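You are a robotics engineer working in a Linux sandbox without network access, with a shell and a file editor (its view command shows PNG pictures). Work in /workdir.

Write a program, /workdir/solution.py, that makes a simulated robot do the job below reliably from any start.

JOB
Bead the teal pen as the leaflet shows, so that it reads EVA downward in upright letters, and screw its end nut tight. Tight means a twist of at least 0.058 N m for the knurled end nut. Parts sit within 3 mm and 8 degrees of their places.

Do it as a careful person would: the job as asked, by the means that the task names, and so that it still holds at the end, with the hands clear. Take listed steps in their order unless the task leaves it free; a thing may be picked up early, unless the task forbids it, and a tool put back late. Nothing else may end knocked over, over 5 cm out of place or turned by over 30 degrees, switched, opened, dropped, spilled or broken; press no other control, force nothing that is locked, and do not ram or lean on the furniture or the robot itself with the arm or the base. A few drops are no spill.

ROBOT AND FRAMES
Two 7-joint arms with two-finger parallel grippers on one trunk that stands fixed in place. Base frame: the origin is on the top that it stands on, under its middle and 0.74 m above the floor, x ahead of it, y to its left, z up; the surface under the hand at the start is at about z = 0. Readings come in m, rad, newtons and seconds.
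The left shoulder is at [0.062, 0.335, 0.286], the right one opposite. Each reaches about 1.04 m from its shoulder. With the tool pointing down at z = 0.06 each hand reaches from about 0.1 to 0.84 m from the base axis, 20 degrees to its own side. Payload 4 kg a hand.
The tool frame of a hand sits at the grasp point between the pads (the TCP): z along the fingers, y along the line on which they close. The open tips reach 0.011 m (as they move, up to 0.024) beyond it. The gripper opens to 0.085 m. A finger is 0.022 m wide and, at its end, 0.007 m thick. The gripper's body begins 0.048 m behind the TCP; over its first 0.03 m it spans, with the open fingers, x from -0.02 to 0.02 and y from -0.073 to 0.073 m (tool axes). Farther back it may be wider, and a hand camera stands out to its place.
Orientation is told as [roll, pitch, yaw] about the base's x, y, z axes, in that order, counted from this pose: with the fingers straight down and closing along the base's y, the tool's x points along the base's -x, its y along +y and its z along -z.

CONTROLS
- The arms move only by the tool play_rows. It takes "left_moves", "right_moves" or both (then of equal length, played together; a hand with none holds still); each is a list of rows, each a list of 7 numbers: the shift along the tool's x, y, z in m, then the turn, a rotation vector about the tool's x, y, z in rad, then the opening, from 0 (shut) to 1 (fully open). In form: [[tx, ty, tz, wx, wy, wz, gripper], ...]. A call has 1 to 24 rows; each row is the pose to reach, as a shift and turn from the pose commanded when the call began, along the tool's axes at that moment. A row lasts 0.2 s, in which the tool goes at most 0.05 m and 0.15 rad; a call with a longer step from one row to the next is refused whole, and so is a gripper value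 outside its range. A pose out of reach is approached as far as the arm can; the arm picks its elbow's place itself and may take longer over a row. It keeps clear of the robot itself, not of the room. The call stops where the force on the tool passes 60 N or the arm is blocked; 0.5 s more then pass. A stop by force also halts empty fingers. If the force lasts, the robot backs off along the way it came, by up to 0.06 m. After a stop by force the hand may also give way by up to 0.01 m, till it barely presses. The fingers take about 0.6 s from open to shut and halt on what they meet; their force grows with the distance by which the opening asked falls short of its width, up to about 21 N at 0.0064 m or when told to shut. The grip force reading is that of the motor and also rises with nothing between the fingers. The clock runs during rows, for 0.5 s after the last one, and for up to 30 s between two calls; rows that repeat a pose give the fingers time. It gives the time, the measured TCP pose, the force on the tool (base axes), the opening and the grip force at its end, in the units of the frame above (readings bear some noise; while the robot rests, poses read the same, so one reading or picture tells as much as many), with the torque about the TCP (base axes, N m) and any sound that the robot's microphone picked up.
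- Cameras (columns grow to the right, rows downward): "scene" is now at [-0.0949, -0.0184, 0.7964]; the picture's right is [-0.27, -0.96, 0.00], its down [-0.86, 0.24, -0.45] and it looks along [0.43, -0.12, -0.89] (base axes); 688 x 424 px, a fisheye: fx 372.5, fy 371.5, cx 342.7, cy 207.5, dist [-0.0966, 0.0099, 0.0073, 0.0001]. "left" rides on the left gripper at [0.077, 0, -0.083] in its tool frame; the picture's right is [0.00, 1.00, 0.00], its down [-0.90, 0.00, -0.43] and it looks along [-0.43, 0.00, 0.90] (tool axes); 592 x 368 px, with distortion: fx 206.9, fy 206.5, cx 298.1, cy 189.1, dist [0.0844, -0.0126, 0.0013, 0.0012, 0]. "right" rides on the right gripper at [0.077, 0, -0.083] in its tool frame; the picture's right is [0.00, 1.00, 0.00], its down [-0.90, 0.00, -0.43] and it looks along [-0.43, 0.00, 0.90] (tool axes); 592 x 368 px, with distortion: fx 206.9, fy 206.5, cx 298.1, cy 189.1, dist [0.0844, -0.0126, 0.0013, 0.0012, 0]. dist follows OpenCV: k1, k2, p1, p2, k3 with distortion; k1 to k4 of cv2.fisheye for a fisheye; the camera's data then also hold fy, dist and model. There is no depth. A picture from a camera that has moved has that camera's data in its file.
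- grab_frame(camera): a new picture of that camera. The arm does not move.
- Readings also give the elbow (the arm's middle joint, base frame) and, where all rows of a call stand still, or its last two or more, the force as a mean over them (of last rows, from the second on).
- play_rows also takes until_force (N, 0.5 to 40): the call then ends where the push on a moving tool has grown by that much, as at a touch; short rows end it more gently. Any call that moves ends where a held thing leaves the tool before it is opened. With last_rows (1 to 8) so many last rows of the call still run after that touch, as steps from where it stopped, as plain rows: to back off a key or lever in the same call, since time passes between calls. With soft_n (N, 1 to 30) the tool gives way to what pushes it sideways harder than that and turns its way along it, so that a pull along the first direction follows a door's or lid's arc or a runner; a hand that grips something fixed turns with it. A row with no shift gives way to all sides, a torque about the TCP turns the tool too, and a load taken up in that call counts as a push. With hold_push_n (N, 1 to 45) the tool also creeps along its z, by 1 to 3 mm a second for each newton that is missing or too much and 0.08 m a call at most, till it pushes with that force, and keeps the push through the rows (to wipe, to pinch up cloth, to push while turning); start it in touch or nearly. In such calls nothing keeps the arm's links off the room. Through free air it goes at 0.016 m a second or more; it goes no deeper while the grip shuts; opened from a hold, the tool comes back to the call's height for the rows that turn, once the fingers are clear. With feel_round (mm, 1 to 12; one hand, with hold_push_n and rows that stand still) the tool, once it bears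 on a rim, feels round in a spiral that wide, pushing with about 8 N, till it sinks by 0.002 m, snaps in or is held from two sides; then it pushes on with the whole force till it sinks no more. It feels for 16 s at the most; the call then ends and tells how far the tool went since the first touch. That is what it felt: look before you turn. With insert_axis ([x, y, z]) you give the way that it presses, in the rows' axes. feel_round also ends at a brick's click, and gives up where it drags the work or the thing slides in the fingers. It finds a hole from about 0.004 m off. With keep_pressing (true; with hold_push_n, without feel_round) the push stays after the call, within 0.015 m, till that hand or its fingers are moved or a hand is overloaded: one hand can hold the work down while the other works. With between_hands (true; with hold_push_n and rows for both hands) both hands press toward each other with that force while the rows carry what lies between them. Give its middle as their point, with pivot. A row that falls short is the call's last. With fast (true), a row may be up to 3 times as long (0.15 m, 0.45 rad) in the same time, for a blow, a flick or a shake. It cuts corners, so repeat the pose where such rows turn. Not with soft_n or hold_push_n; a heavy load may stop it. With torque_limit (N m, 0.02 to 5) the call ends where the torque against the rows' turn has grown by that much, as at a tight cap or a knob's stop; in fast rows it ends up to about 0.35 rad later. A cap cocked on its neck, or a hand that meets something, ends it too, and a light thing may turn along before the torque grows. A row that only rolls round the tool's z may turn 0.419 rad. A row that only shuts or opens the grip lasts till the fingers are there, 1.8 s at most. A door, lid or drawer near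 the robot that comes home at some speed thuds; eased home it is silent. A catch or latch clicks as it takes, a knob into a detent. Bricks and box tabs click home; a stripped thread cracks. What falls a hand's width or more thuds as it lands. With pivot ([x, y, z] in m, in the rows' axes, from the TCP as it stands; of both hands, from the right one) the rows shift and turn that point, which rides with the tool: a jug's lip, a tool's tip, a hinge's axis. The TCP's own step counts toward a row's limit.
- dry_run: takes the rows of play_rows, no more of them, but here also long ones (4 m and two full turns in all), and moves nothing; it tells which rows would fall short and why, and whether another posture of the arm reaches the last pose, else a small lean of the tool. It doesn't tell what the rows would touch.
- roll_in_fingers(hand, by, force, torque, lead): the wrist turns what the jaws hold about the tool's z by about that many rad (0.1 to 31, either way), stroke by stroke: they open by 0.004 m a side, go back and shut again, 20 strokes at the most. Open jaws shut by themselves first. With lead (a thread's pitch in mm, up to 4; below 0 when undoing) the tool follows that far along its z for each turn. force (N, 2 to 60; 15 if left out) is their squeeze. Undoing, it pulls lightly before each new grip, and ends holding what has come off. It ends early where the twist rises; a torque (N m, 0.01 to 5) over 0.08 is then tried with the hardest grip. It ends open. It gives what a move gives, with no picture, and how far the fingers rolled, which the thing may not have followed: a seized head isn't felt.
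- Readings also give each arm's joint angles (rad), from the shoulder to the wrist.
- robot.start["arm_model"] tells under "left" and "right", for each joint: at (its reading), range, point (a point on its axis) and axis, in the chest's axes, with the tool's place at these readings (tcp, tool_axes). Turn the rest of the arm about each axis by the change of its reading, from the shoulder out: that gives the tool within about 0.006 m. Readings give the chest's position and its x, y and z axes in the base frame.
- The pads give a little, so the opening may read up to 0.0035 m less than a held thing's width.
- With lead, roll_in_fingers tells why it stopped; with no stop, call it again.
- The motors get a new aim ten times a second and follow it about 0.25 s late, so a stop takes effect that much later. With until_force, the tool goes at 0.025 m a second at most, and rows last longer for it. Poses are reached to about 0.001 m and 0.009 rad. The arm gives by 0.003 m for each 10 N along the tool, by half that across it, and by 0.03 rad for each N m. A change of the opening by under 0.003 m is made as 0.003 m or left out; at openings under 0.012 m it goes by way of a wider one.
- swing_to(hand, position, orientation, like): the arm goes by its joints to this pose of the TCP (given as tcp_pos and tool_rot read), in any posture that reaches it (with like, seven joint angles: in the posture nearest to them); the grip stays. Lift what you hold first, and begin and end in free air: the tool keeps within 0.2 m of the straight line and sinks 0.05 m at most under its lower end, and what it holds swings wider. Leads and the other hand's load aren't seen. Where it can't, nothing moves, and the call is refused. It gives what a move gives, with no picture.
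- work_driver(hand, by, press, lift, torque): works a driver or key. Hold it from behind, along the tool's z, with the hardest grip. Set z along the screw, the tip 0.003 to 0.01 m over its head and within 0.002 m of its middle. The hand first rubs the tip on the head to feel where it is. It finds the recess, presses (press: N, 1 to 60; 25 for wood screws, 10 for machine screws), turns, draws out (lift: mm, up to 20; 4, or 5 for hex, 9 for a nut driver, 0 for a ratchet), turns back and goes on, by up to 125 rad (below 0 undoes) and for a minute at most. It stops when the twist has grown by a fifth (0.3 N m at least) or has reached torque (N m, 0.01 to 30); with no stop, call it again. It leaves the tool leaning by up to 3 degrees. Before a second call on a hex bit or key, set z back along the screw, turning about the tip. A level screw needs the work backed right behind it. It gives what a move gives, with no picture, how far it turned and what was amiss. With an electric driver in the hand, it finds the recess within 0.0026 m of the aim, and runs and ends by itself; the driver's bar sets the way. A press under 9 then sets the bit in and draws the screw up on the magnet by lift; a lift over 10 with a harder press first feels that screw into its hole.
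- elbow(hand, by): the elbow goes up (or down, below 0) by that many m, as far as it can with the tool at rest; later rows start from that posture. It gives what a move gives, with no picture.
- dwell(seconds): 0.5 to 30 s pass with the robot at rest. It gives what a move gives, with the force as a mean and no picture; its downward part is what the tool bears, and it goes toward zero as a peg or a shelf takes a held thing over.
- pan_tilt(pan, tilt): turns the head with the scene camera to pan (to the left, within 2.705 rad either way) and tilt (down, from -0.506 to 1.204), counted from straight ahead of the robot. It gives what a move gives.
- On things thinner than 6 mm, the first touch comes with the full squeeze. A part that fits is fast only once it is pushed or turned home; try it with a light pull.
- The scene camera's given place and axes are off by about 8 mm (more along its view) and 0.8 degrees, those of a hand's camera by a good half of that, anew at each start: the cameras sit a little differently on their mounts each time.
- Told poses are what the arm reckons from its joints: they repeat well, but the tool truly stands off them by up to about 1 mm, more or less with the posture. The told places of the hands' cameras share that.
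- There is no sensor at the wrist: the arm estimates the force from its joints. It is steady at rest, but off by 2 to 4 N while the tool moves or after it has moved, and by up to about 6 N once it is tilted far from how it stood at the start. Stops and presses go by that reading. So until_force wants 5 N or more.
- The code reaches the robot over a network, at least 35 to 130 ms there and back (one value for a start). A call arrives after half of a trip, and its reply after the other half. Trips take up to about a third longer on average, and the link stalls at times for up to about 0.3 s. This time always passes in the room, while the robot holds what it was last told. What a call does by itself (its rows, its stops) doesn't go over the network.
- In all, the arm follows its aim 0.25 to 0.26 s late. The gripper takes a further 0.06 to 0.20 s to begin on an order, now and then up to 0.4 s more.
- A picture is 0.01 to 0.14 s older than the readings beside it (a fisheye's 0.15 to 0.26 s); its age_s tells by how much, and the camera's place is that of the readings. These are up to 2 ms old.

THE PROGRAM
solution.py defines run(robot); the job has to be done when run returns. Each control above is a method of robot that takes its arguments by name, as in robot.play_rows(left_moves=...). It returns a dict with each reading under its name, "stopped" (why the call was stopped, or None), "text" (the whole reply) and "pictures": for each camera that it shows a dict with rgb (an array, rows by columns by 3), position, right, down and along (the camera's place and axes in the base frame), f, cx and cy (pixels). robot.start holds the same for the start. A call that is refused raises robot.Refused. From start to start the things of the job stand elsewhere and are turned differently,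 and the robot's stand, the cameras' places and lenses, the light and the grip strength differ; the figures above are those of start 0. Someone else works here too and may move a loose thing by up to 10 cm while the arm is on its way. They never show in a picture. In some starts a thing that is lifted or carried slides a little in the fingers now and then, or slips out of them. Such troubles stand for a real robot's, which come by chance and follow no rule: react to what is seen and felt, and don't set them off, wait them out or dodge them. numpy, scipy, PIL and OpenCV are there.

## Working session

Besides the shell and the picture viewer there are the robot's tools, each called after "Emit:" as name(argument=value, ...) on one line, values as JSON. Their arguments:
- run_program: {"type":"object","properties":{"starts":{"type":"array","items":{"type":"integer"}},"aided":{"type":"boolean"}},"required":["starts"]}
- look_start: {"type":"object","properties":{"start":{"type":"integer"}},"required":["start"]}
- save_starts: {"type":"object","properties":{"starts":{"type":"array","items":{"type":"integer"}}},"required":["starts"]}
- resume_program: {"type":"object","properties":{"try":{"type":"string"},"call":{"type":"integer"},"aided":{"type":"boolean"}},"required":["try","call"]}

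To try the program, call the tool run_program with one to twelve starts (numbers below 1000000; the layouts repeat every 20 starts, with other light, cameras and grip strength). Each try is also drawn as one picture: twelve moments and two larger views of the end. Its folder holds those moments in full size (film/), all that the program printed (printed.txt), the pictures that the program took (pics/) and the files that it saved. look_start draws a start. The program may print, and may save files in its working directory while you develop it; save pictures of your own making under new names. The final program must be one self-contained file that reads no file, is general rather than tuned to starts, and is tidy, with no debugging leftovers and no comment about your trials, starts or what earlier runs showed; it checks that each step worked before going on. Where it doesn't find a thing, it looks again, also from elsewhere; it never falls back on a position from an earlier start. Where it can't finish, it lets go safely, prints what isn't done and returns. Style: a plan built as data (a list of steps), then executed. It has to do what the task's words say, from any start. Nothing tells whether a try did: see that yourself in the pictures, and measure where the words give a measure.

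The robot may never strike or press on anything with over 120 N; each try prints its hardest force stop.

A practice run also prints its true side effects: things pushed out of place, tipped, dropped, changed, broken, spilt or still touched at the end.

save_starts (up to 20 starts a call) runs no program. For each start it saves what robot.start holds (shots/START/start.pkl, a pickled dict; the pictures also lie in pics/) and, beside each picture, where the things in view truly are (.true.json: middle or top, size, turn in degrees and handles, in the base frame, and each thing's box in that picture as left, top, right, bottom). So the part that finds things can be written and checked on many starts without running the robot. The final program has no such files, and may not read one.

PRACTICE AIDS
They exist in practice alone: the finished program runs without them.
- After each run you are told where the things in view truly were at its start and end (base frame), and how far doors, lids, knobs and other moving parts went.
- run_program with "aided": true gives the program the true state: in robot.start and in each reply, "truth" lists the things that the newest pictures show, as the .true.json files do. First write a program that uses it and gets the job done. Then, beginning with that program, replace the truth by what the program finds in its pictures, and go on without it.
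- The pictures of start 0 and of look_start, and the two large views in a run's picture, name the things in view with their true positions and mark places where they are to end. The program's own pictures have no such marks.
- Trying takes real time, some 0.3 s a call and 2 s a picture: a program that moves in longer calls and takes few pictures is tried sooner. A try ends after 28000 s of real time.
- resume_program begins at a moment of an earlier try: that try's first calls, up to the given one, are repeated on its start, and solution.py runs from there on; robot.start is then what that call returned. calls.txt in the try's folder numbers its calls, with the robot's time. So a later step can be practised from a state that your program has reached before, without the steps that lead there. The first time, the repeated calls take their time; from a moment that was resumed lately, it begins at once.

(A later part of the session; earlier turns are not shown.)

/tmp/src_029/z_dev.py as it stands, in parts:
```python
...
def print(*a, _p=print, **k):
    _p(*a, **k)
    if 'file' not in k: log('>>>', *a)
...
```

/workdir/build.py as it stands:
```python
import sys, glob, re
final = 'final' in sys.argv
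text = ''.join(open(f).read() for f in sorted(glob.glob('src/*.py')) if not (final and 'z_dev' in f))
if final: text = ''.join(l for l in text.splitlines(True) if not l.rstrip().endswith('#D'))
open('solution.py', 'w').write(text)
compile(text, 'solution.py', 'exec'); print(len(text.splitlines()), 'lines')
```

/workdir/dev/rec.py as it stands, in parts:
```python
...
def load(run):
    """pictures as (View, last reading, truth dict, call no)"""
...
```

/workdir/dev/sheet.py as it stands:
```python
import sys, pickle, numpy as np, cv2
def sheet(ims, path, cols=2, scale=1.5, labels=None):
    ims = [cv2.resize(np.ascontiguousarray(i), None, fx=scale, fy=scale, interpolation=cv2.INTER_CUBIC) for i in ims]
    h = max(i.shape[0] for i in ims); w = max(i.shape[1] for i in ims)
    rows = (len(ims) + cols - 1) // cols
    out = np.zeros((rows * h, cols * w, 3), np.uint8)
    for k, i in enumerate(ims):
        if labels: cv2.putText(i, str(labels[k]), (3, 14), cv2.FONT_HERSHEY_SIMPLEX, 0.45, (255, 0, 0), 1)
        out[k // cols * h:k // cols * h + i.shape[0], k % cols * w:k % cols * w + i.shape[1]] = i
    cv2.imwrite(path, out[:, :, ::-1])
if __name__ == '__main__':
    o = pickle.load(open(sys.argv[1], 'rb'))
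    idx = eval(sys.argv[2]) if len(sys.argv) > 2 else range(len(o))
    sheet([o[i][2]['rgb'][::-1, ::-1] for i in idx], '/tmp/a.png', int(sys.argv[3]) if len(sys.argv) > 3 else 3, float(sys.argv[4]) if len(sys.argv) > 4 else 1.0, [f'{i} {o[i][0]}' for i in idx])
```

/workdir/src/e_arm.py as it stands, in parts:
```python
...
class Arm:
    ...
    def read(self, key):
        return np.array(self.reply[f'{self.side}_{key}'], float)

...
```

```bash
cd /workdir; grep -v "held\|hover\|dry" runs/031_start118/log.txt | cut -c1-150 | head -90; python3 build.py; rm -rf /tmp/src_032; cp -r src /tmp/src_032
```

```text
c1 p-1 t345    ! ['heard: thud']
c2 p0 t345 block 1.697 [2.15 1.81]
c2 p0 t345 stock gr0 bl0 2
c5 p1 t352 block 1.713 [2.07 2.23]
c5 p1 t352 stock gr0 bl0 2
c7 p2 t357 block 1.909 [2.40 1.53]
c7 p2 t357 stock bl0 1
c9 p3 t360 block 1.898 [1.32 2.28]
c9 p3 t360 stock gr0 bl1 2
c11 p4 t363 block 1.777 [2.29 2.40]
c11 p4 t363 stock gr0 bl0 2
c20 p8 t373 astray 25 [(2.13, [0.378, -0.144, 0.062]), (2.05, [0.378, -0.144, 0.062]), (2.07, [0.377, -0.145, 0.062]), (2.13, [0.378, -0.144, 0.062])]
c24 p8 t383 grasp end nut [-1.05 0.60 0.00 0.03 0.00 0.00] [0.379 -0.1438 0.0615]
c25 p9 t383 nut holes -0.01994 -0.02586
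c25 p9 t383 nut 2.101 1.8
c25 p9 t383 close 2.101 misfit 6.148 moved [0.19 -1.93] [-0 0]
c28 p10 t387 nut holes 0.09229 -0.03844
c28 p10 t387 nut 2.046 1.72
c28 p10 t387 close 2.046 misfit 6.214 moved [-0.08 0.81] [-0 0]
c28 p10 t387 at [0.0203 -0.3905 -0.0148]
c29 p10 t389 shut 0.014 [-2.40 -0.90 0.10]
c37 p11 t398 block 1.754 [2.16 2.26]
c37 p11 t398 stock gr0 bl0 en0 3
c42 p11 t409 grasp end nut [-3.67 -0.40 0.00 0.03 0.00 0.00] [0.4063 -0.1551 0.0195]
c43 p12 t409 nut holes 0 0
c43 p12 t409 nut 2.008 2.238
c43 p12 t409 close 2.238 misfit 5.445 moved [-0.3731 -0.4868] [27.78 90.00]
c50 p12 t417 grasp end nut [-3.18 -0.40 0.01 0.04 0.00 0.00] [0.406 -0.1556 0.0188]
c51 p13 t417 nut holes 0.06105 0
c51 p13 t417 nut 1.928 2.152
c51 p13 t417 close 2.152 misfit 4.367 moved [0.4599 -0.5022] [26.49 90.00]
c54 p14 t420 nut holes 0 0
c54 p14 t420 nut 1.867 2.108
c54 p14 t420 close 2.108 misfit 4.083 moved [-0.4794 0.1958] [32.79 90.00]
c54 p14 t420 at [-1.11 1.19 -0.25]
c55 p14 t422 shut 0 [-0.90 -1.20 7.40]
c56 p14 t424 >>> start the end nut: the fingers missed the end nut
c62 p15 t433 block 1.741 [2.02 2.22]
c62 p15 t433 stock gr0 bl0 en0 3
c66 p15 t438 grasp end nut [0.0486 0.2 -0.005 0.036 0 0] [0.4058 -0.1551 0.0195]
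c67 p16 t438 nut holes 0 0
c67 p16 t438 nut 2.118 2.071
c67 p16 t438 close 2.071 misfit 1.188 moved [-0.109 0.576] [19.10 90.00]
c74 p16 t445 grasp end nut [0.0716 0.2 -0.005 0.034 0 0] [0.4057 -0.1545 0.0189]
c75 p17 t445 nut holes 0 0.005811
c75 p17 t445 nut 2.083 2.055
c75 p17 t445 close 2.055 misfit 3.492 moved [-0.2043 -0.2508] [18.17 90.00]
c78 p18 t448 nut holes 0.03677 0.09023
c78 p18 t448 nut 2.089 2.188
c78 p18 t448 close 2.188 misfit 8.636 moved [0.0767 0.2111] [15.91 90.00]
c78 p18 t448 at [-0.1809 -0.2859 0.0608]
c79 p18 t450 shut 0.0135 [-1.20 -0.70 1.40]
c87 p18 t466 set down [0.3304 0.0379 0.0399] [-4.19 0.20 -0.01 0.03 0.00 0.00]
c96 p19 t481 block 1.735 [2.26 1.60]
c96 p19 t481 stock gr0 bl0 en1 3
c100 p19 t487 grasp end nut [-0.82 -0.56 -0.00 0.03 0.00 1.31] [0.3362 0.0291 0.0195]
c101 p20 t487 nut holes 0.05887 -0.1041
c101 p20 t487 nut 1.769 1.99
c101 p20 t487 close 1.99 misfit 1.731 moved [-1.20 1.67] [120.29 90.00]
c104 p21 t490 nut holes 0.06743 -0.05173
c104 p21 t490 nut 1.819 2.14
c104 p21 t490 close 2.14 misfit 2.325 moved [1.71 -1.14] [119.31 90.00]
c104 p21 t490 at [-2.13 0.02 0.87]
c106 p22 t491 nut holes 0.07125 -0.06175
c106 p22 t491 nut 1.83 1.989
c106 p22 t491 close 1.989 misfit 1.952 moved [-0.87 0.87] [119.41 90.00]
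c109 p23 t494 nut holes 0.05876 -0.1043
c109 p23 t494 nut 1.829 2.145
c109 p23 t494 close 2.145 misfit 0.608 moved [0.4938 -0.6552] [119.70 90.00]
c109 p23 t494 at [-1.90 0.13 0.54]
c110 p23 t496 shut 0.0135 [-1.30 -0.10 2.10]
c117 p23 t507 set down [0.317 0.1081 0.0386] [-0.78 0.75 -0.00 0.03 0.00 1.31]
c125 p24 t518 block 1.719 [2.33 1.25]
c125 p24 t518 stock gr0 bl0 en1 3
c129 p25 t524 nut holes 0.01024 -0.004134
c129 p25 t524 nut 2.048 1.92
c129 p25 t524 close 2.048 misfit 0.3719 moved [-0.58 -1.20] [-0 0]
c133 p25 t530 grasp end nut [-0.52 0.00 0.00 0.03 1.00 0.00] [0.3067 0.1182 0.0195]
c134 p26 t530 nut holes 0.002957 -0.01548
c134 p26 t530 nut 1.963 1.82
c134 p26 t530 close 1.963 misfit 0.05488 moved [-0.24 0.95] [-0 0]
c137 p27 t533 nut holes 0.1309 -0.06535
c137 p27 t533 nut 2.073 1.618
c137 p27 t533 close 2.073 misfit 2.005 moved [0.5372 0.204] [-0 0]
c137 p27 t533 at [-0.6091 0.1185 -0.309]
c138 p27 t535 shut 0.0135 [-2.00 1.70 1.70]
c142 p27 t547 left [0.09 1.25 -0.21 2.16 1.33 -1.31 0.30] [0.458 0.2991 0.418]
c144 p27 t552 left [0.0004 0.0019 0.0782] [-2.80 2.60 4.40] [-0.03 -0.04 0.21] 0.0117
c149 p30 t555 rod 2.365 [2.83 0.92]
c153 p31 t559 sunk 1.754 True [-0.70 0.20 2.00]
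1595 lines
```

Emit:
run_program(starts=[126,127,128,129,130,131,132,133,134,135,136,137], aided=true)

```text
start 126: the program ran to its end; ended at 551 s after 253 calls; force stops 0; side effects: none; picture: runs/032_start126/film.png
truly, at the start (base frame, m): yellow letter cube middle [0.391, -0.2, 0.02], turned 180.0 degrees; pink letter cube middle [0.382, 0.111, 0.02], turned 98.0 degrees; white letter cube middle [0.334, -0.113, 0.02], turned -5.0 degrees; purple focal bead middle [0.24, -0.143, 0.021], turned 156.0 degrees; knurled end nut middle [0.208, 0.082, 0.02], turned -25.0 degrees; blue letter cube middle [0.365, -0.28, 0.02], turned -104.0 degrees; leaflet middle [0.573, -0.07, 0.133], turned -90.0 degrees; teal pen middle [0.315, -0.07, 0.094], turned -90.0 degrees; green letter cube middle [0.355, 0.06, 0.02], turned -82.0 degrees; grey project board middle [0.315, -0.07, 0.027], turned -90.0 degrees
truly, at the end (base frame, m): yellow letter cube middle [0.316, -0.071, 0.108], turned -92.0 degrees; pink letter cube middle [0.316, -0.072, 0.124], turned 177.0 degrees; white letter cube middle [0.315, -0.072, 0.14], turned 87.0 degrees; purple focal bead middle [0.315, -0.072, 0.157], turned 179.0 degrees; knurled end nut middle [0.315, -0.073, 0.173], turned 2.0 degrees; teal pen middle [0.315, -0.071, 0.094], turned -89.0 degrees; leaflet middle [0.573, -0.07, 0.133], turned -90.0 degrees; grey project board middle [0.315, -0.07, 0.027], turned -90.0 degrees; green letter cube middle [0.355, 0.06, 0.02], turned -82.0 degrees; blue letter cube middle [0.365, -0.28, 0.02], turned -104.0 degrees
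thread the A: the yellow A cube is no longer where it was seen
thread the E: the fingers missed the white E cube
Done.

start 127: the program ran to its end; ended at 467 s after 212 calls; force stops 0; side effects: none; picture: runs/032_start127/film.png
truly, at the start (base frame, m): yellow letter cube middle [0.465, -0.143, 0.02], turned 70.0 degrees; pink letter cube middle [0.355, 0.081, 0.02], turned -164.0 degrees; white letter cube middle [0.406, -0.184, 0.02], turned -26.0 degrees; purple focal bead middle [0.242, 0.127, 0.021], turned 153.0 degrees; knurled end nut middle [0.289, -0.25, 0.02], turned 14.0 degrees; teal pen middle [0.365, -0.07, 0.094], turned -90.0 degrees; green letter cube middle [0.405, 0.06, 0.02], turned -82.0 degrees; blue letter cube middle [0.415, -0.28, 0.02], turned -104.0 degrees; grey project board middle [0.365, -0.07, 0.027], turned -90.0 degrees; leaflet middle [0.623, -0.07, 0.133], turned -90.0 degrees
truly, at the end (base frame, m): yellow letter cube middle [0.365, -0.073, 0.108], turned 90.0 degrees; pink letter cube middle [0.365, -0.073, 0.124], turned -92.0 degrees; white letter cube middle [0.364, -0.073, 0.14], turned -1.0 degrees; purple focal bead middle [0.364, -0.074, 0.157], turned -178.0 degrees; knurled end nut middle [0.363, -0.075, 0.173], turned 34.0 degrees; teal pen middle [0.364, -0.072, 0.094], turned -90.0 degrees; grey project board middle [0.365, -0.07, 0.027], turned -90.0 degrees; leaflet middle [0.623, -0.07, 0.133], turned -90.0 degrees; green letter cube middle [0.405, 0.06, 0.02], turned -82.0 degrees; blue letter cube middle [0.415, -0.28, 0.02], turned -104.0 degrees
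Done.

start 128: the program ran to its end; ended at 862 s after 441 calls; force stops 0; side effects: none; picture: runs/032_start128/film.png
truly, at the start (base frame, m): yellow letter cube middle [0.309, 0.195, 0.02], turned 66.0 degrees; pink letter cube middle [0.292, 0.125, 0.02], turned 46.0 degrees; white letter cube middle [0.383, 0.051, 0.02], turned 57.0 degrees; purple focal bead middle [0.22, 0.186, 0.021], turned -30.0 degrees; teal pen middle [0.315, 0.03, 0.094], turned -90.0 degrees; leaflet middle [0.58, 0.017, 0.133], turned -91.0 degrees; grey project board middle [0.315, 0.03, 0.027], turned -90.0 degrees; green letter cube middle [0.355, 0.16, 0.02], turned -82.0 degrees; blue letter cube middle [0.365, -0.18, 0.02], turned -104.0 degrees; second window handle middle [0.728, 0.507, 0.637], turned to 0.0 degrees (shut 0.0, open 90.0)
truly, at the end (base frame, m): yellow letter cube middle [0.316, 0.028, 0.108], turned 91.0 degrees; pink letter cube middle [0.316, 0.028, 0.124], turned 91.0 degrees; white letter cube middle [0.316, 0.027, 0.14], turned -90.0 degrees; purple focal bead middle [0.316, 0.027, 0.157], turned -129.0 degrees; knurled end nut middle [0.316, 0.026, 0.173], turned 67.0 degrees; teal pen middle [0.316, 0.028, 0.094], turned -90.0 degrees; blue letter cube middle [0.365, -0.18, 0.02], turned -104.0 degrees; leaflet middle [0.58, 0.017, 0.133], turned -91.0 degrees; grey project board middle [0.315, 0.03, 0.027], turned -90.0 degrees; green letter cube middle [0.355, 0.16, 0.02], turned -82.0 degrees; second window handle middle [0.728, 0.507, 0.637], turned to 0.0 degrees (shut 0.0, open 90.0)
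truly, parts that move: second window handle turns from 0 (shut) to 90 (open) degrees: 0 at the start, 0 to 0 on the way, 0 at the end
thread the A: the yellow A cube is no longer where it was seen
thread the E: the right arm was stopped: the held thing left the tool
thread the E: the right arm was stopped: the held thing left the tool
thread the focal bead: the right arm was stopped: the held thing left the tool
thread the focal bead: the right arm was stopped: the held thing left the tool
Done.

start 129: the program ran to its end; ended at 607 s after 301 calls; force stops 0; side effects: none; picture: runs/032_start129/film.png
truly, at the start (base frame, m): yellow letter cube middle [0.374, -0.223, 0.02], turned -134.0 degrees; pink letter cube middle [0.387, 0.042, 0.02], turned -77.0 degrees; white letter cube middle [0.474, -0.042, 0.02], turned -30.0 degrees; purple focal bead middle [0.285, 0.125, 0.021], turned -103.0 degrees; knurled end nut middle [0.232, -0.064, 0.02], turned -83.0 degrees; blue letter cube middle [0.415, -0.23, 0.02], turned -104.0 degrees; teal pen middle [0.365, -0.02, 0.094], turned -90.0 degrees; grey project board middle [0.365, -0.02, 0.027], turned -90.0 degrees; green letter cube middle [0.405, 0.11, 0.02], turned -82.0 degrees; leaflet middle [0.632, 0.067, 0.133], turned -90.0 degrees
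truly, at the end (base frame, m): yellow letter cube middle [0.366, -0.02, 0.108], turned 90.0 degrees; pink letter cube middle [0.367, -0.02, 0.124], turned -90.0 degrees; white letter cube middle [0.367, -0.02, 0.14], turned 90.0 degrees; purple focal bead middle [0.367, -0.021, 0.157], turned -67.0 degrees; knurled end nut middle [0.368, -0.02, 0.173], turned -60.0 degrees; teal pen middle [0.366, -0.02, 0.094], turned -89.0 degrees; grey project board middle [0.365, -0.02, 0.027], turned -90.0 degrees; blue letter cube middle [0.415, -0.23, 0.02], turned -104.0 degrees; green letter cube middle [0.405, 0.11, 0.02], turned -82.0 degrees; leaflet middle [0.632, 0.067, 0.133], turned -90.0 degrees
thread the A: the right arm was stopped: the held thing left the tool
Done.

start 130: the program ran to its end; ended at 501 s after 231 calls; force stops 0; side effects: none; picture: runs/032_start130/film.png
truly, at the start (base frame, m): yellow letter cube middle [0.405, -0.14, 0.02], turned 170.0 degrees; pink letter cube middle [0.414, 0.047, 0.02], turned -52.0 degrees; white letter cube middle [0.286, -0.193, 0.02], turned -16.0 degrees; purple focal bead middle [0.233, 0.082, 0.021], turned -36.0 degrees; knurled end nut middle [0.234, 0.231, 0.02], turned -14.0 degrees; blue letter cube middle [0.365, -0.18, 0.02], turned -104.0 degrees; teal pen middle [0.315, 0.03, 0.094], turned -90.0 degrees; leaflet middle [0.579, 0.028, 0.133], turned -91.0 degrees; green letter cube middle [0.355, 0.16, 0.02], turned -82.0 degrees; grey project board middle [0.315, 0.03, 0.027], turned -90.0 degrees
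truly, at the end (base frame, m): yellow letter cube middle [0.314, 0.028, 0.108], turned -179.0 degrees; pink letter cube middle [0.314, 0.027, 0.124], turned 0.0 degrees; white letter cube middle [0.314, 0.027, 0.14], turned 0.0 degrees; purple focal bead middle [0.314, 0.026, 0.157], turned -23.0 degrees; knurled end nut middle [0.314, 0.026, 0.173], turned -10.0 degrees; teal pen middle [0.315, 0.029, 0.094], turned -90.0 degrees; blue letter cube middle [0.365, -0.18, 0.02], turned -104.0 degrees; leaflet middle [0.579, 0.028, 0.133], turned -91.0 degrees; grey project board middle [0.315, 0.03, 0.027], turned -90.0 degrees; green letter cube middle [0.355, 0.16, 0.02], turned -82.0 degrees; second window handle middle [0.728, 0.507, 0.637], turned to 0.0 degrees (shut 0.0, open 90.0)
truly, parts that move: second window handle turns from 0 (shut) to 90 (open) degrees: 0 at the start, 0 to 0 on the way, 0 at the end
thread the V: the right arm was stopped: the held thing left the tool
start the end nut: the right arm was stopped: the held thing left the tool
Done.

start 131: the program ran to its end; ended at 441 s after 196 calls; force stops 0; side effects: none; picture: runs/032_start131/film.png
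truly, at the start (base frame, m): yellow letter cube middle [0.456, -0.037, 0.02], turned 106.0 degrees; pink letter cube middle [0.338, -0.071, 0.02], turned -157.0 degrees; white letter cube middle [0.46, 0.087, 0.02], turned 51.0 degrees; purple focal bead middle [0.306, 0.092, 0.021], turned 70.0 degrees; knurled end nut middle [0.243, -0.142, 0.02], turned -128.0 degrees; blue letter cube middle [0.415, -0.18, 0.02], turned -104.0 degrees; teal pen middle [0.365, 0.03, 0.094], turned -90.0 degrees; green letter cube middle [0.405, 0.16, 0.02], turned -82.0 degrees; leaflet middle [0.626, 0.042, 0.133], turned -91.0 degrees; grey project board middle [0.365, 0.03, 0.027], turned -90.0 degrees
truly, at the end (base frame, m): yellow letter cube middle [0.365, 0.032, 0.108], turned -179.0 degrees; pink letter cube middle [0.365, 0.032, 0.124], turned -89.0 degrees; white letter cube middle [0.365, 0.032, 0.14], turned 91.0 degrees; purple focal bead middle [0.364, 0.033, 0.157], turned 122.0 degrees; knurled end nut middle [0.364, 0.033, 0.173], turned -110.0 degrees; teal pen middle [0.364, 0.031, 0.094], turned -89.0 degrees; blue letter cube middle [0.415, -0.18, 0.02], turned -104.0 degrees; grey project board middle [0.365, 0.03, 0.027], turned -90.0 degrees; leaflet middle [0.626, 0.042, 0.133], turned -91.0 degrees; green letter cube middle [0.405, 0.16, 0.02], turned -82.0 degrees
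Done.

start 132: the program ran to its end; ended at 517 s after 247 calls; force stops 0; side effects: none; picture: runs/032_start132/film.png
truly, at the start (base frame, m): yellow letter cube middle [0.429, 0.058, 0.02], turned 84.0 degrees; pink letter cube middle [0.396, 0.128, 0.02], turned 68.0 degrees; white letter cube middle [0.364, 0.086, 0.02], turned -13.0 degrees; purple focal bead middle [0.266, 0.107, 0.021], turned 84.0 degrees; knurled end nut middle [0.293, -0.253, 0.02], turned 86.0 degrees; teal pen middle [0.365, 0.03, 0.094], turned -90.0 degrees; green letter cube middle [0.405, 0.16, 0.02], turned -82.0 degrees; blue letter cube middle [0.415, -0.18, 0.02], turned -104.0 degrees; leaflet middle [0.629, 0.049, 0.133], turned -92.0 degrees; grey project board middle [0.365, 0.03, 0.027], turned -90.0 degrees
truly, at the end (base frame, m): yellow letter cube middle [0.364, 0.028, 0.108], turned -90.0 degrees; pink letter cube middle [0.364, 0.028, 0.124], turned 179.0 degrees; white letter cube middle [0.364, 0.027, 0.14], turned 0.0 degrees; purple focal bead middle [0.364, 0.027, 0.157], turned 113.0 degrees; knurled end nut middle [0.363, 0.027, 0.173], turned 108.0 degrees; teal pen middle [0.364, 0.029, 0.094], turned -89.0 degrees; blue letter cube middle [0.415, -0.18, 0.02], turned -104.0 degrees; grey project board middle [0.365, 0.03, 0.027], turned -90.0 degrees; leaflet middle [0.629, 0.049, 0.133], turned -92.0 degrees; green letter cube middle [0.405, 0.16, 0.02], turned -82.0 degrees
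Done.

start 133: the program ran to its end; ended at 515 s after 230 calls; force stops 0; side effects: none; picture: runs/032_start133/film.png
truly, at the start (base frame, m): yellow letter cube middle [0.445, -0.176, 0.02], turned 149.0 degrees; pink letter cube middle [0.345, -0.115, 0.02], turned 26.0 degrees; white letter cube middle [0.345, -0.004, 0.02], turned 98.0 degrees; purple focal bead middle [0.295, 0.079, 0.021], turned 139.0 degrees; knurled end nut middle [0.281, 0.132, 0.02], turned -70.0 degrees; blue letter cube middle [0.415, -0.28, 0.02], turned -104.0 degrees; leaflet middle [0.628, -0.122, 0.133], turned -91.0 degrees; teal pen middle [0.365, -0.07, 0.094], turned -90.0 degrees; green letter cube middle [0.405, 0.06, 0.02], turned -82.0 degrees; grey project board middle [0.365, -0.07, 0.027], turned -90.0 degrees
truly, at the end (base frame, m): yellow letter cube middle [0.365, -0.071, 0.108], turned 179.0 degrees; pink letter cube middle [0.365, -0.072, 0.124], turned 88.0 degrees; white letter cube middle [0.365, -0.072, 0.14], turned 178.0 degrees; purple focal bead middle [0.365, -0.072, 0.157], turned 163.0 degrees; knurled end nut middle [0.365, -0.073, 0.173], turned -47.0 degrees; teal pen middle [0.365, -0.071, 0.094], turned -91.0 degrees; grey project board middle [0.365, -0.07, 0.027], turned -90.0 degrees; green letter cube middle [0.405, 0.06, 0.02], turned -82.0 degrees; leaflet middle [0.628, -0.122, 0.133], turned -91.0 degrees; blue letter cube middle [0.415, -0.28, 0.02], turned -104.0 degrees
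thread the V: the pink V cube is no longer where it was seen
Done.

start 134: the program ran to its end; ended at 491 s after 217 calls; force stops 0; side effects: none; picture: runs/032_start134/film.png
truly, at the start (base frame, m): yellow letter cube middle [0.384, -0.08, 0.02], turned -114.0 degrees; pink letter cube middle [0.349, 0.135, 0.02], turned -152.0 degrees; white letter cube middle [0.419, 0.052, 0.02], turned 3.0 degrees; purple focal bead middle [0.242, -0.159, 0.021], turned -18.0 degrees; knurled end nut middle [0.302, -0.083, 0.02], turned -117.0 degrees; blue letter cube middle [0.415, -0.23, 0.02], turned -104.0 degrees; teal pen middle [0.365, -0.02, 0.094], turned -90.0 degrees; leaflet middle [0.623, -0.02, 0.133], turned -90.0 degrees; grey project board middle [0.365, -0.02, 0.027], turned -90.0 degrees; green letter cube middle [0.405, 0.11, 0.02], turned -82.0 degrees
truly, at the end (base frame, m): yellow letter cube middle [0.365, -0.018, 0.108], turned -89.0 degrees; pink letter cube middle [0.365, -0.018, 0.124], turned -89.0 degrees; white letter cube middle [0.365, -0.018, 0.14], turned 3.0 degrees; purple focal bead middle [0.365, -0.017, 0.157], turned 14.0 degrees; knurled end nut middle [0.366, -0.017, 0.173], turned -109.0 degrees; teal pen middle [0.365, -0.019, 0.094], turned -89.0 degrees; grey project board middle [0.365, -0.02, 0.027], turned -90.0 degrees; blue letter cube middle [0.415, -0.23, 0.02], turned -104.0 degrees; leaflet middle [0.623, -0.02, 0.133], turned -90.0 degrees; green letter cube middle [0.405, 0.11, 0.02], turned -82.0 degrees
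Done.

start 135: the program ran to its end; ended at 500 s after 249 calls; force stops 0; side effects: none; picture: runs/032_start135/film.png
truly, at the start (base frame, m): yellow letter cube middle [0.358, 0.137, 0.02], turned 150.0 degrees; pink letter cube middle [0.343, -0.001, 0.02], turned -128.0 degrees; white letter cube middle [0.438, 0.155, 0.02], turned 48.0 degrees; purple focal bead middle [0.295, 0.218, 0.021], turned -79.0 degrees; knurled end nut middle [0.288, -0.145, 0.02], turned -140.0 degrees; green letter cube middle [0.405, 0.21, 0.02], turned -82.0 degrees; teal pen middle [0.365, 0.08, 0.094], turned -90.0 degrees; blue letter cube middle [0.415, -0.13, 0.02], turned -104.0 degrees; grey project board middle [0.365, 0.08, 0.027], turned -90.0 degrees; leaflet middle [0.627, 0.077, 0.133], turned -89.0 degrees
truly, at the end (base frame, m): yellow letter cube middle [0.366, 0.078, 0.108], turned -177.0 degrees; pink letter cube middle [0.366, 0.077, 0.124], turned -87.0 degrees; white letter cube middle [0.366, 0.077, 0.14], turned 90.0 degrees; purple focal bead middle [0.367, 0.076, 0.157], turned -47.0 degrees; knurled end nut middle [0.367, 0.076, 0.173], turned -118.0 degrees; teal pen middle [0.366, 0.078, 0.094], turned -88.0 degrees; blue letter cube middle [0.415, -0.13, 0.02], turned -104.0 degrees; grey project board middle [0.365, 0.08, 0.027], turned -90.0 degrees; leaflet middle [0.627, 0.077, 0.133], turned -89.0 degrees
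Done.

start 136: the program ran to its end; ended at 535 s after 248 calls; force stops 0; side effects: none; picture: runs/032_start136/film.png
truly, at the start (base frame, m): yellow letter cube middle [0.394, 0.123, 0.02], turned -136.0 degrees; pink letter cube middle [0.391, 0.157, 0.02], turned 159.0 degrees; white letter cube middle [0.358, -0.058, 0.02], turned 175.0 degrees; purple focal bead middle [0.179, -0.089, 0.021], turned -86.0 degrees; knurled end nut middle [0.189, -0.125, 0.02], turned 117.0 degrees; blue letter cube middle [0.365, -0.23, 0.02], turned -104.0 degrees; teal pen middle [0.315, -0.02, 0.094], turned -90.0 degrees; leaflet middle [0.582, -0.033, 0.133], turned -90.0 degrees; grey project board middle [0.315, -0.02, 0.027], turned -90.0 degrees; green letter cube middle [0.355, 0.11, 0.02], turned -82.0 degrees
truly, at the end (base frame, m): yellow letter cube middle [0.318, -0.021, 0.108], turned -87.0 degrees; pink letter cube middle [0.318, -0.021, 0.124], turned -177.0 degrees; white letter cube middle [0.318, -0.022, 0.14], turned -178.0 degrees; purple focal bead middle [0.319, -0.022, 0.157], turned -39.0 degrees; knurled end nut middle [0.32, -0.022, 0.173], turned 144.0 degrees; teal pen middle [0.317, -0.021, 0.094], turned -86.0 degrees; leaflet middle [0.582, -0.033, 0.133], turned -90.0 degrees; blue letter cube middle [0.365, -0.23, 0.02], turned -104.0 degrees; grey project board middle [0.315, -0.02, 0.027], turned -90.0 degrees; green letter cube middle [0.355, 0.11, 0.02], turned -82.0 degrees
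thread the E: the white E cube is no longer where it was seen
Done.

start 137: the program ran to its end; ended at 445 s after 206 calls; force stops 0; side effects: none; picture: runs/032_start137/film.png
truly, at the start (base frame, m): yellow letter cube middle [0.473, 0.041, 0.02], turned 27.0 degrees; pink letter cube middle [0.36, 0.295, 0.02], turned -151.0 degrees; white letter cube middle [0.465, 0.118, 0.02], turned -93.0 degrees; purple focal bead middle [0.314, 0.121, 0.021], turned -117.0 degrees; knurled end nut middle [0.265, -0.081, 0.02], turned 124.0 degrees; teal pen middle [0.365, 0.08, 0.094], turned -90.0 degrees; blue letter cube middle [0.415, -0.13, 0.02], turned -104.0 degrees; green letter cube middle [0.405, 0.21, 0.02], turned -82.0 degrees; grey project board middle [0.365, 0.08, 0.027], turned -90.0 degrees; leaflet middle [0.623, 0.08, 0.133], turned -90.0 degrees
truly, at the end (base frame, m): yellow letter cube middle [0.365, 0.078, 0.108], turned 90.0 degrees; pink letter cube middle [0.365, 0.077, 0.124], turned -90.0 degrees; white letter cube middle [0.365, 0.077, 0.14], turned -91.0 degrees; purple focal bead middle [0.364, 0.077, 0.157], turned -116.0 degrees; knurled end nut middle [0.364, 0.076, 0.173], turned 150.0 degrees; teal pen middle [0.365, 0.078, 0.094], turned -87.0 degrees; blue letter cube middle [0.415, -0.13, 0.02], turned -104.0 degrees; grey project board middle [0.365, 0.08, 0.027], turned -90.0 degrees; leaflet middle [0.623, 0.08, 0.133], turned -90.0 degrees
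Done.
```

View /workdir/runs/032_start128/film.png

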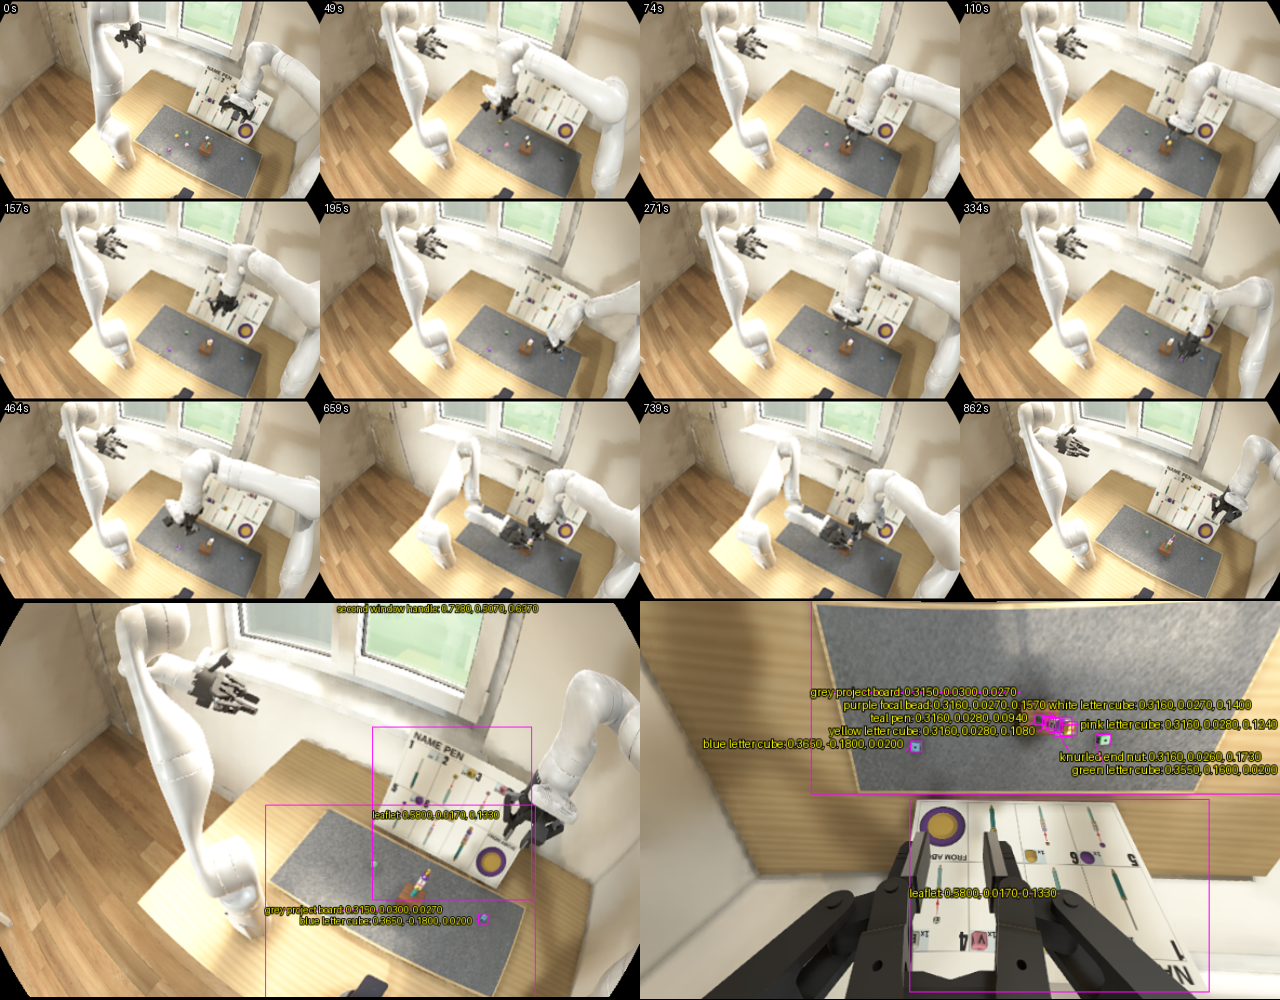

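```bash
cd /workdir; cat > /tmp/a22.py <<'EOF'
exec(open('/workdir/dev/rec.py').read())
import os
for run in ['031_start118']+sorted(os.path.basename(d) for d in glob.glob('/workdir/runs/032_*'))[:12]:
    start,rec=pickle.load(open(f'/workdir/runs/{run}/rec.pkl','rb'))
    rolls=[i for i,(k,kw,r) in enumerate(rec) if k=='roll_in_fingers']
    out=[]
    for i,(k,kw,r) in enumerate(rec):
        if i<rolls[0]-14 or k!='grab_frame': continue
        T={t['name'].split()[0]:t for t in r.get('truth') or []}
        if 'teal' in T and 'knurled' in T:
            out.append(f"{'*' if i>rolls[-1] else ''}{T['teal']['yaw']:.0f}/{T['knurled']['yaw']:.0f}")
    print(run,' '.join(out))
EOF
python3 /tmp/a22.py; grep "roll\|square\|turn\|pull" runs/031_start118/log.txt | cut -c1-220
```

```text
031_start118 -90/-26 -90/-26 -90/-26 -89/-46 -88/-142 -88/122 -88/27 -87/-9 *-87/-32 *-76/-21 *-76/-21
032_start126 -90/6 -90/6 -90/6 -90/5 -90/-87 -89/176 -89/78 -89/23 *-89/2 *-89/2 *-89/2
032_start127 -90/44 -90/44 -90/44 -90/30 -90/-68 -90/-167 -90/94 -90/54 *-90/34 *-90/34 *-90/34
032_start128 -87/97 -87/97 -87/97 -86/103 -85/5 -84/-93 -84/169 -84/118 -84/79 *-84/73 *-90/67 *-90/67
032_start129 -90/-54 -90/-54 -90/-72 -90/-173 -90/87 -90/-11 -90/-40 *-90/-61 *-89/-60 *-89/-60
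032_start130 -90/-3 -90/-3 -90/-3 -90/-17 -90/-116 -90/145 -90/46 -89/6 *-89/-10 *-90/-10 *-90/-10
032_start131 -90/-102 -90/-102 -90/-102 -89/-123 -89/137 -89/39 -89/-60 -89/-88 *-89/-110 *-89/-110 *-89/-110
032_start132 -90/115 -90/115 -90/115 -90/103 -90/6 -89/-93 -89/170 -89/129 *-89/108 *-89/108 *-89/108
032_start133 -90/-39 -90/-39 -90/-39 -90/-42 -90/-134 -90/129 -91/31 -91/-25 *-91/-47 *-91/-47 *-91/-47
032_start134 -90/-102 -90/-102 -90/-102 -90/-123 -90/138 -90/39 -90/-60 -89/-93 *-89/-109 *-89/-109 *-89/-109
032_start135 -89/-110 -89/-110 -89/-110 -86/-124 -86/138 -85/36 -85/-63 -85/-93 *-85/-115 *-88/-118 *-88/-118
032_start136 -89/149 -89/149 -89/149 -88/146 -87/47 -86/-51 -86/-150 -86/163 *-86/144 *-86/144 *-86/144
032_start137 -89/155 -89/155 -89/155 -88/145 -88/46 -88/-52 -87/-151 -87/168 *-87/150 *-87/150 *-87/150
c154 p31 t563 turn [0.3671 -0.1195 0.1954] [-1.20 -1.10 6.70] -0.024 None
c155 p31 t568 turn [0.3676 -0.1194 0.1951] [-3.20 -1.40 7.10] -2.22 None
c156 p31 t570 pull 2.2 [-1.60 -0.10 -4.60] False
c161 p31 t623    ! ['fingers rolled: 7.994', 'strokes: 6']
c161 p31 t623 roll [0.366 -0.1204 0.1884] None 7.994 -0.911
c164 p32 t658    ! ['fingers rolled: 7.994', 'strokes: 4']
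c164 p32 t658 roll [0.3672 -0.1203 0.1933] None 7.994 -2.405
c167 p33 t702    ! ['fingers rolled: 7.994', 'strokes: 4']
c167 p33 t702 roll [0.3667 -0.1203 0.1933] None 7.994 -1.08
c170 p34 t739    ! ['fingers rolled: 7.994', 'strokes: 4']
c170 p34 t739 roll [0.3663 -0.1205 0.1929] None 7.994 -2.306
c173 p35 t754    ! ['fingers rolled: 0.489', 'strokes: 2', 'stopped: the twist at the wrist rose to the torque asked for']
c173 p35 t754 roll [0.3665 -0.1205 0.1936] the twist at the wrist rose to the torque asked for 0.489 -1.983
c175 p36 t766    ! ['fingers rolled: 0.279', 'strokes: 2', 'stopped: the twist at the wrist rose to the torque asked for']
c175 p36 t766 roll [0.3667 -0.1205 0.1936] the twist at the wrist rose to the torque asked for 0.279 -2.309
c181 p37 t775 square 0.0156 [-0.0001 0.0019 0.1152] [-3.00 2.50 1.00]
c184 p37 t780 square 0.0156 [0 0.0024 0.1324] [-1.50 4.00 -0.30]
```

```bash
cd /workdir; cat > /tmp/a23.py <<'EOF'
import pickle,glob,os,numpy as np
w=lambda a:(a+45)%90-45
for d in sorted(glob.glob('/workdir/runs/02[6-9]_*')+glob.glob('/workdir/runs/03*')):
    if not os.path.exists(d+'/rec.pkl') or 'Done' not in open(d+'/printed.txt').read(): continue
    start,rec=pickle.load(open(d+'/rec.pkl','rb'))
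    rolls=[i for i,(k,kw,r) in enumerate(rec) if k=='roll_in_fingers']
    if not rolls: continue
    S=[]
    for i,(k,kw,r) in enumerate(rec):
        if k!='grab_frame': continue
        T={t['name'].split()[0]:t for t in r.get('truth') or []}
        if all(n in T for n in('teal','yellow','pink','white')) and T['white']['centre'][2]>0.13: S.append((i,T))
    def f(T): return f"pen{T['teal']['yaw']+90:4.0f} "+' '.join(f"{w(T[n]['yaw']-T['teal']['yaw']):4.0f}" for n in('yellow','pink','white'))
    a=[T for i,T in S if i<rolls[0]]; b=[T for i,T in S if i>rolls[-1]]
    if a and b: print(os.path.basename(d).ljust(13),f(a[-1]),'|',f(b[0]),'|',f(b[-1]))
EOF
python3 /tmp/a23.py
```

```text
026_start68   pen  -1    0    0    0 | pen  -4  -22  -23  -35 | pen  28  -34  -28  -28
026_start75   pen  -1    2    2    2 | pen   0    2    1    1 | pen  -1    3    2    2
026_start82   pen   0   -1   -1    0 | pen   2   -1   -1    0 | pen   3   -2   -2   -1
026_start83   pen   0    0    0    0 | pen   0    0    0   -1 | pen   0    0    0   -1
026_start85   pen   1   -1   -1   -2 | pen   1   -1   -1   -3 | pen   1   -1   -1   -3
026_start87   pen   0    0   -2   -1 | pen   1    0   -2   -2 | pen   1    0   -2   -2
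026_start92   pen   0    0    0    0 | pen   0   -7   -8   -9 | pen   6   -6   -8   -8
026_start93   pen   0    0    0    0 | pen   3    0   -1    0 | pen   3   -1   -1   -1
026_start94   pen   0    0   -1    1 | pen  -2   -1   -2   -1 | pen  -1   -1   -2   -1
026_start95   pen   0    0    2    2 | pen   1    0    1    1 | pen   1    0    1    1
028_start104  pen   0   -1   -1   -2 | pen   1   -2   -2   -2 | pen   0   -1   -2   -2
028_start106  pen   0    0    0    0 | pen   3    0    0   -1 | pen   3    0    0   -1
028_start107  pen   0   -1   -1   -1 | pen   4   -2   -3   -3 | pen   3   -2   -2   -2
028_start108  pen   0    0    0    1 | pen   1    0    0    0 | pen   1    0    0   -1
028_start109  pen  -1    2    2    1 | pen  -2    2    2    1 | pen  -2    2    2    0
028_start110  pen   0    0    0   -2 | pen   2    0    0   -3 | pen   2    0    0   -3
028_start111  pen   0   -1   -1   -2 | pen   2   -1   -1   -2 | pen   2   -1   -1   -2
028_start112  pen   0   -1   -1   -2 | pen   0   -1   -2   -2 | pen   0   -1   -2   -2
028_start113  pen   1   -1   -2   -2 | pen   3    1    1    1 | pen   3    1    0    0
028_start114  pen   0    0    0    0 | pen  -1    0   -1   -1 | pen  -1    0    0    0
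028_start115  pen   0   -1    0    0 | pen   1   -1   -1   -1 | pen   1   -1   -1   -1
029_start104  pen   0   -2   -2   -2 | pen   2   -1   -1   -2 | pen   2   -1   -1   -2
029_start105  pen   0    0    1    1 | pen   1    0    0    0 | pen   2   -1   -1   -1
029_start116  pen  -1    0    0    5 | pen   0    0    0    4 | pen  -1    0    1    5
029_start117  pen   0    0    0    0 | pen   2    0   -1   -1 | pen   2   -1   -1   -1
029_start119  pen   0   -1    0    0 | pen   1   -1   -1   -1 | pen   1   -1   -1   -1
029_start120  pen   0    1    0    0 | pen   0    1    0   -1 | pen   0    1    0   -1
029_start121  pen   0   -1   -1    0 | pen   1   -1   -1   -1 | pen   2   -2   -2   -2
029_start122  pen   1   -2   -1   -1 | pen   3    0    0    0 | pen   3   -1    0    0
029_start123  pen   0   -1   -1   -1 | pen   1   -1   -2   -2 | pen   1   -1   -2   -2
029_start124  pen   0    0    0    0 | pen   0   -1   -1   -1 | pen   0    0   -1   -1
029_start125  pen   0    0    0   -1 | pen   1    0    0   -2 | pen   1    0    0   -1
031_start118  pen   0    1    0   -1 | pen   3  -11  -15  -16 | pen  14  -11  -15  -16
032_start126  pen   0   -2   -2   -3 | pen   1   -4   -4   -5 | pen   1   -3   -4   -4
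032_start127  pen   0    1   -2   -1 | pen   0    0   -2   -1 | pen   0    0   -2   -1
032_start128  pen   3   -1   -2   -1 | pen   6    2    1    1 | pen   0    1    1    0
032_start129  pen   0   -1    0    0 | pen   0   -1    0   -1 | pen   1   -1   -1   -1
032_start130  pen   0    1    1    0 | pen   1    0   -1   -1 | pen   0    1    0    0
032_start131  pen   0    0    1    1 | pen   1    0    0    0 | pen   1    0    0    0
032_start132  pen   0   -1   -1    0 | pen   1   -1   -2   -1 | pen   1   -1   -2   -1
032_start133  pen   0    0    0   -1 | pen  -1    0   -1   -1 | pen  -1    0   -1   -1
032_start134  pen   0    0    1    2 | pen   1    1    1    2 | pen   1    0    0    2
032_start135  pen   1   -1   -1   -3 | pen   5    1    1   -1 | pen   2    1    1   -2
032_start136  pen   1   -3   -3   -4 | pen   4    0   -1   -3 | pen   4   -1   -1   -2
032_start137  pen   1   -1   -1   -3 | pen   3   -3   -3   -5 | pen   3   -3   -3   -4
```

```bash
cd /workdir; cat > /tmp/a24.py <<'EOF'
import pickle,glob,os,numpy as np
for d in sorted(glob.glob('/workdir/runs/029_*')+glob.glob('/workdir/runs/03*')):
    if not os.path.exists(d+'/rec.pkl') or 'Done' not in open(d+'/printed.txt').read(): continue
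    start,rec=pickle.load(open(d+'/rec.pkl','rb'))
    last=start; out=[]
    for k,kw,r in rec:
        if k=='roll_in_fingers':
            out.append(f"{last['right_tcp_pos'][2]*1000:.1f}>{r['right_tcp_pos'][2]*1000:.1f}({r.get('strokes')},{last['right_joint angles'][6]:.1f})")
        if 'time' in r: last=r
    print(os.path.basename(d)[:3],os.path.basename(d)[9:],' '.join(out))
EOF
python3 /tmp/a24.py
```

```text
029 104 198.0>196.5(4,-0.7) 196.5>195.7(4,-1.4) 195.7>194.6(4,-3.0) 194.6>193.9(4,-1.7) 193.9>193.5(2,-3.1) 193.5>193.4(2,-0.3)
029 105 192.0>190.2(4,-0.9) 193.9>193.4(4,-1.8) 193.4>193.2(4,-0.4) 194.3>193.4(4,-1.6) 194.2>194.3(2,-3.0) 194.3>194.2(2,-0.0)
029 116 196.6>195.3(4,-0.8) 195.3>194.4(4,-1.9) 194.4>193.9(4,-3.0) 193.9>193.4(4,-1.8) 194.3>194.5(2,-3.1) 194.5>194.3(2,-0.5)
029 117 196.5>195.7(4,-0.8) 195.7>194.7(5,-1.7) 194.7>193.6(4,-0.5) 193.6>193.0(4,-2.0) 194.0>193.8(2,-0.8) 193.8>193.7(2,-0.5) 193.7>193.6(2,-0.7)
029 119 197.4>197.0(4,-0.8) 197.0>196.6(5,-1.7) 196.6>195.7(4,-0.5) 195.7>195.7(4,-2.0) 195.7>195.7(2,-0.8) 195.7>195.6(2,-0.6)
029 120 196.5>194.9(4,-0.7) 194.9>194.1(4,-1.9) 194.1>193.6(4,-0.5) 193.6>192.4(4,-2.1) 194.4>194.9(2,-3.0) 194.9>194.7(2,-0.1)
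029 121 195.5>193.5(4,-0.9) 193.5>193.1(4,-1.9) 194.2>193.7(4,-0.5) 193.7>191.5(4,-2.1) 194.3>194.1(2,-3.0) 194.1>194.1(2,-0.1)
029 122 196.9>196.2(4,-0.8) 196.2>194.6(5,-1.7) 194.6>194.0(4,-0.5) 194.0>193.7(4,-2.0) 193.7>193.6(2,-0.8) 193.6>193.5(2,-1.2)
029 123 198.0>196.6(4,-0.8) 196.6>195.8(4,-1.6) 195.8>195.2(4,-3.1) 195.2>194.0(5,-1.9) 194.0>193.8(2,-0.6) 193.8>193.8(2,-0.4)
029 124 198.2>197.2(4,-0.8) 197.2>196.4(4,-1.5) 196.4>195.7(4,-3.0) 195.7>194.9(4,-1.7) 194.9>194.3(2,-3.1) 194.3>194.3(2,-0.3)
029 125 194.4>194.4(4,-0.7) 194.4>194.1(4,-1.7) 194.1>193.3(4,-2.9) 194.1>193.2(4,-1.6) 194.2>194.6(2,-3.0) 194.6>194.4(2,0.0)
031 118 192.9>188.4(6,-0.9) 194.3>193.3(4,-0.9) 194.1>193.3(4,-2.4) 194.1>192.9(4,-1.1) 193.9>193.6(2,-2.3) 193.6>193.6(2,-2.0)
032 126 193.8>192.0(4,-0.9) 194.5>193.4(4,-1.9) 193.4>193.4(4,-0.5) 193.2>193.4(4,-2.1) 193.3>193.5(2,-0.7) 193.5>193.3(2,-0.6)
032 127 197.7>196.4(4,-0.6) 196.4>195.5(4,-1.8) 195.5>194.3(4,-2.9) 194.3>193.2(4,-1.6) 193.7>193.3(2,-3.0) 194.5>194.3(2,-0.1)
032 128 193.2>192.7(4,-1.1) 193.7>193.6(4,-1.7) 193.6>193.0(4,-3.1) 194.0>193.3(5,-1.9) 193.3>194.0(2,-0.6) 194.0>194.0(2,-0.6) 194.0>193.8(2,-1.4)
032 129 193.2>192.6(4,-0.8) 193.4>192.6(4,-1.5) 193.9>192.4(4,-3.0) 193.8>192.3(4,-1.7) 193.9>193.7(2,-3.0) 193.7>193.5(2,-0.8)
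032 130 198.7>198.0(4,-1.0) 198.0>196.8(4,-1.7) 196.8>194.9(4,-3.1) 194.9>193.9(5,-1.9) 193.9>193.5(2,-0.6) 193.5>193.4(2,-0.3)
032 131 197.4>195.7(4,-0.7) 195.7>195.2(4,-1.6) 195.2>195.5(4,-3.1) 195.5>194.8(5,-1.8) 194.8>194.7(2,-0.5) 194.7>194.7(2,-1.0)
032 132 197.6>196.4(4,-0.7) 196.4>195.3(4,-1.6) 195.3>194.5(4,-3.1) 194.5>194.3(5,-1.8) 194.3>194.3(2,-0.5) 194.3>194.2(2,-0.3)
032 133 197.2>196.0(4,-0.8) 196.0>195.6(4,-1.8) 195.6>194.4(4,-2.9) 194.4>193.2(4,-1.6) 193.9>193.1(2,-3.0) 194.4>194.2(2,-0.3)
032 134 197.0>196.7(4,-0.6) 196.7>196.1(4,-1.4) 196.1>194.8(4,-3.0) 194.8>193.6(4,-1.7) 193.6>194.0(2,-3.1) 194.0>193.9(2,-0.0)
032 135 198.1>197.7(4,-0.8) 197.7>197.3(5,-1.7) 197.3>197.8(4,-0.5) 197.8>197.5(4,-2.0) 197.5>197.1(2,-0.8) 197.1>197.0(2,-1.2)
032 136 197.2>195.7(4,-1.0) 195.7>195.3(4,-2.0) 195.3>194.4(4,-0.6) 194.4>193.2(4,-1.8) 194.1>193.9(2,-3.0) 193.9>193.6(2,-0.5)
032 137 196.8>195.9(4,-0.8) 195.9>195.0(5,-1.7) 195.0>194.0(4,-0.5) 194.0>193.4(4,-2.0) 193.5>193.4(2,-0.8) 194.1>194.0(2,-0.5)
```

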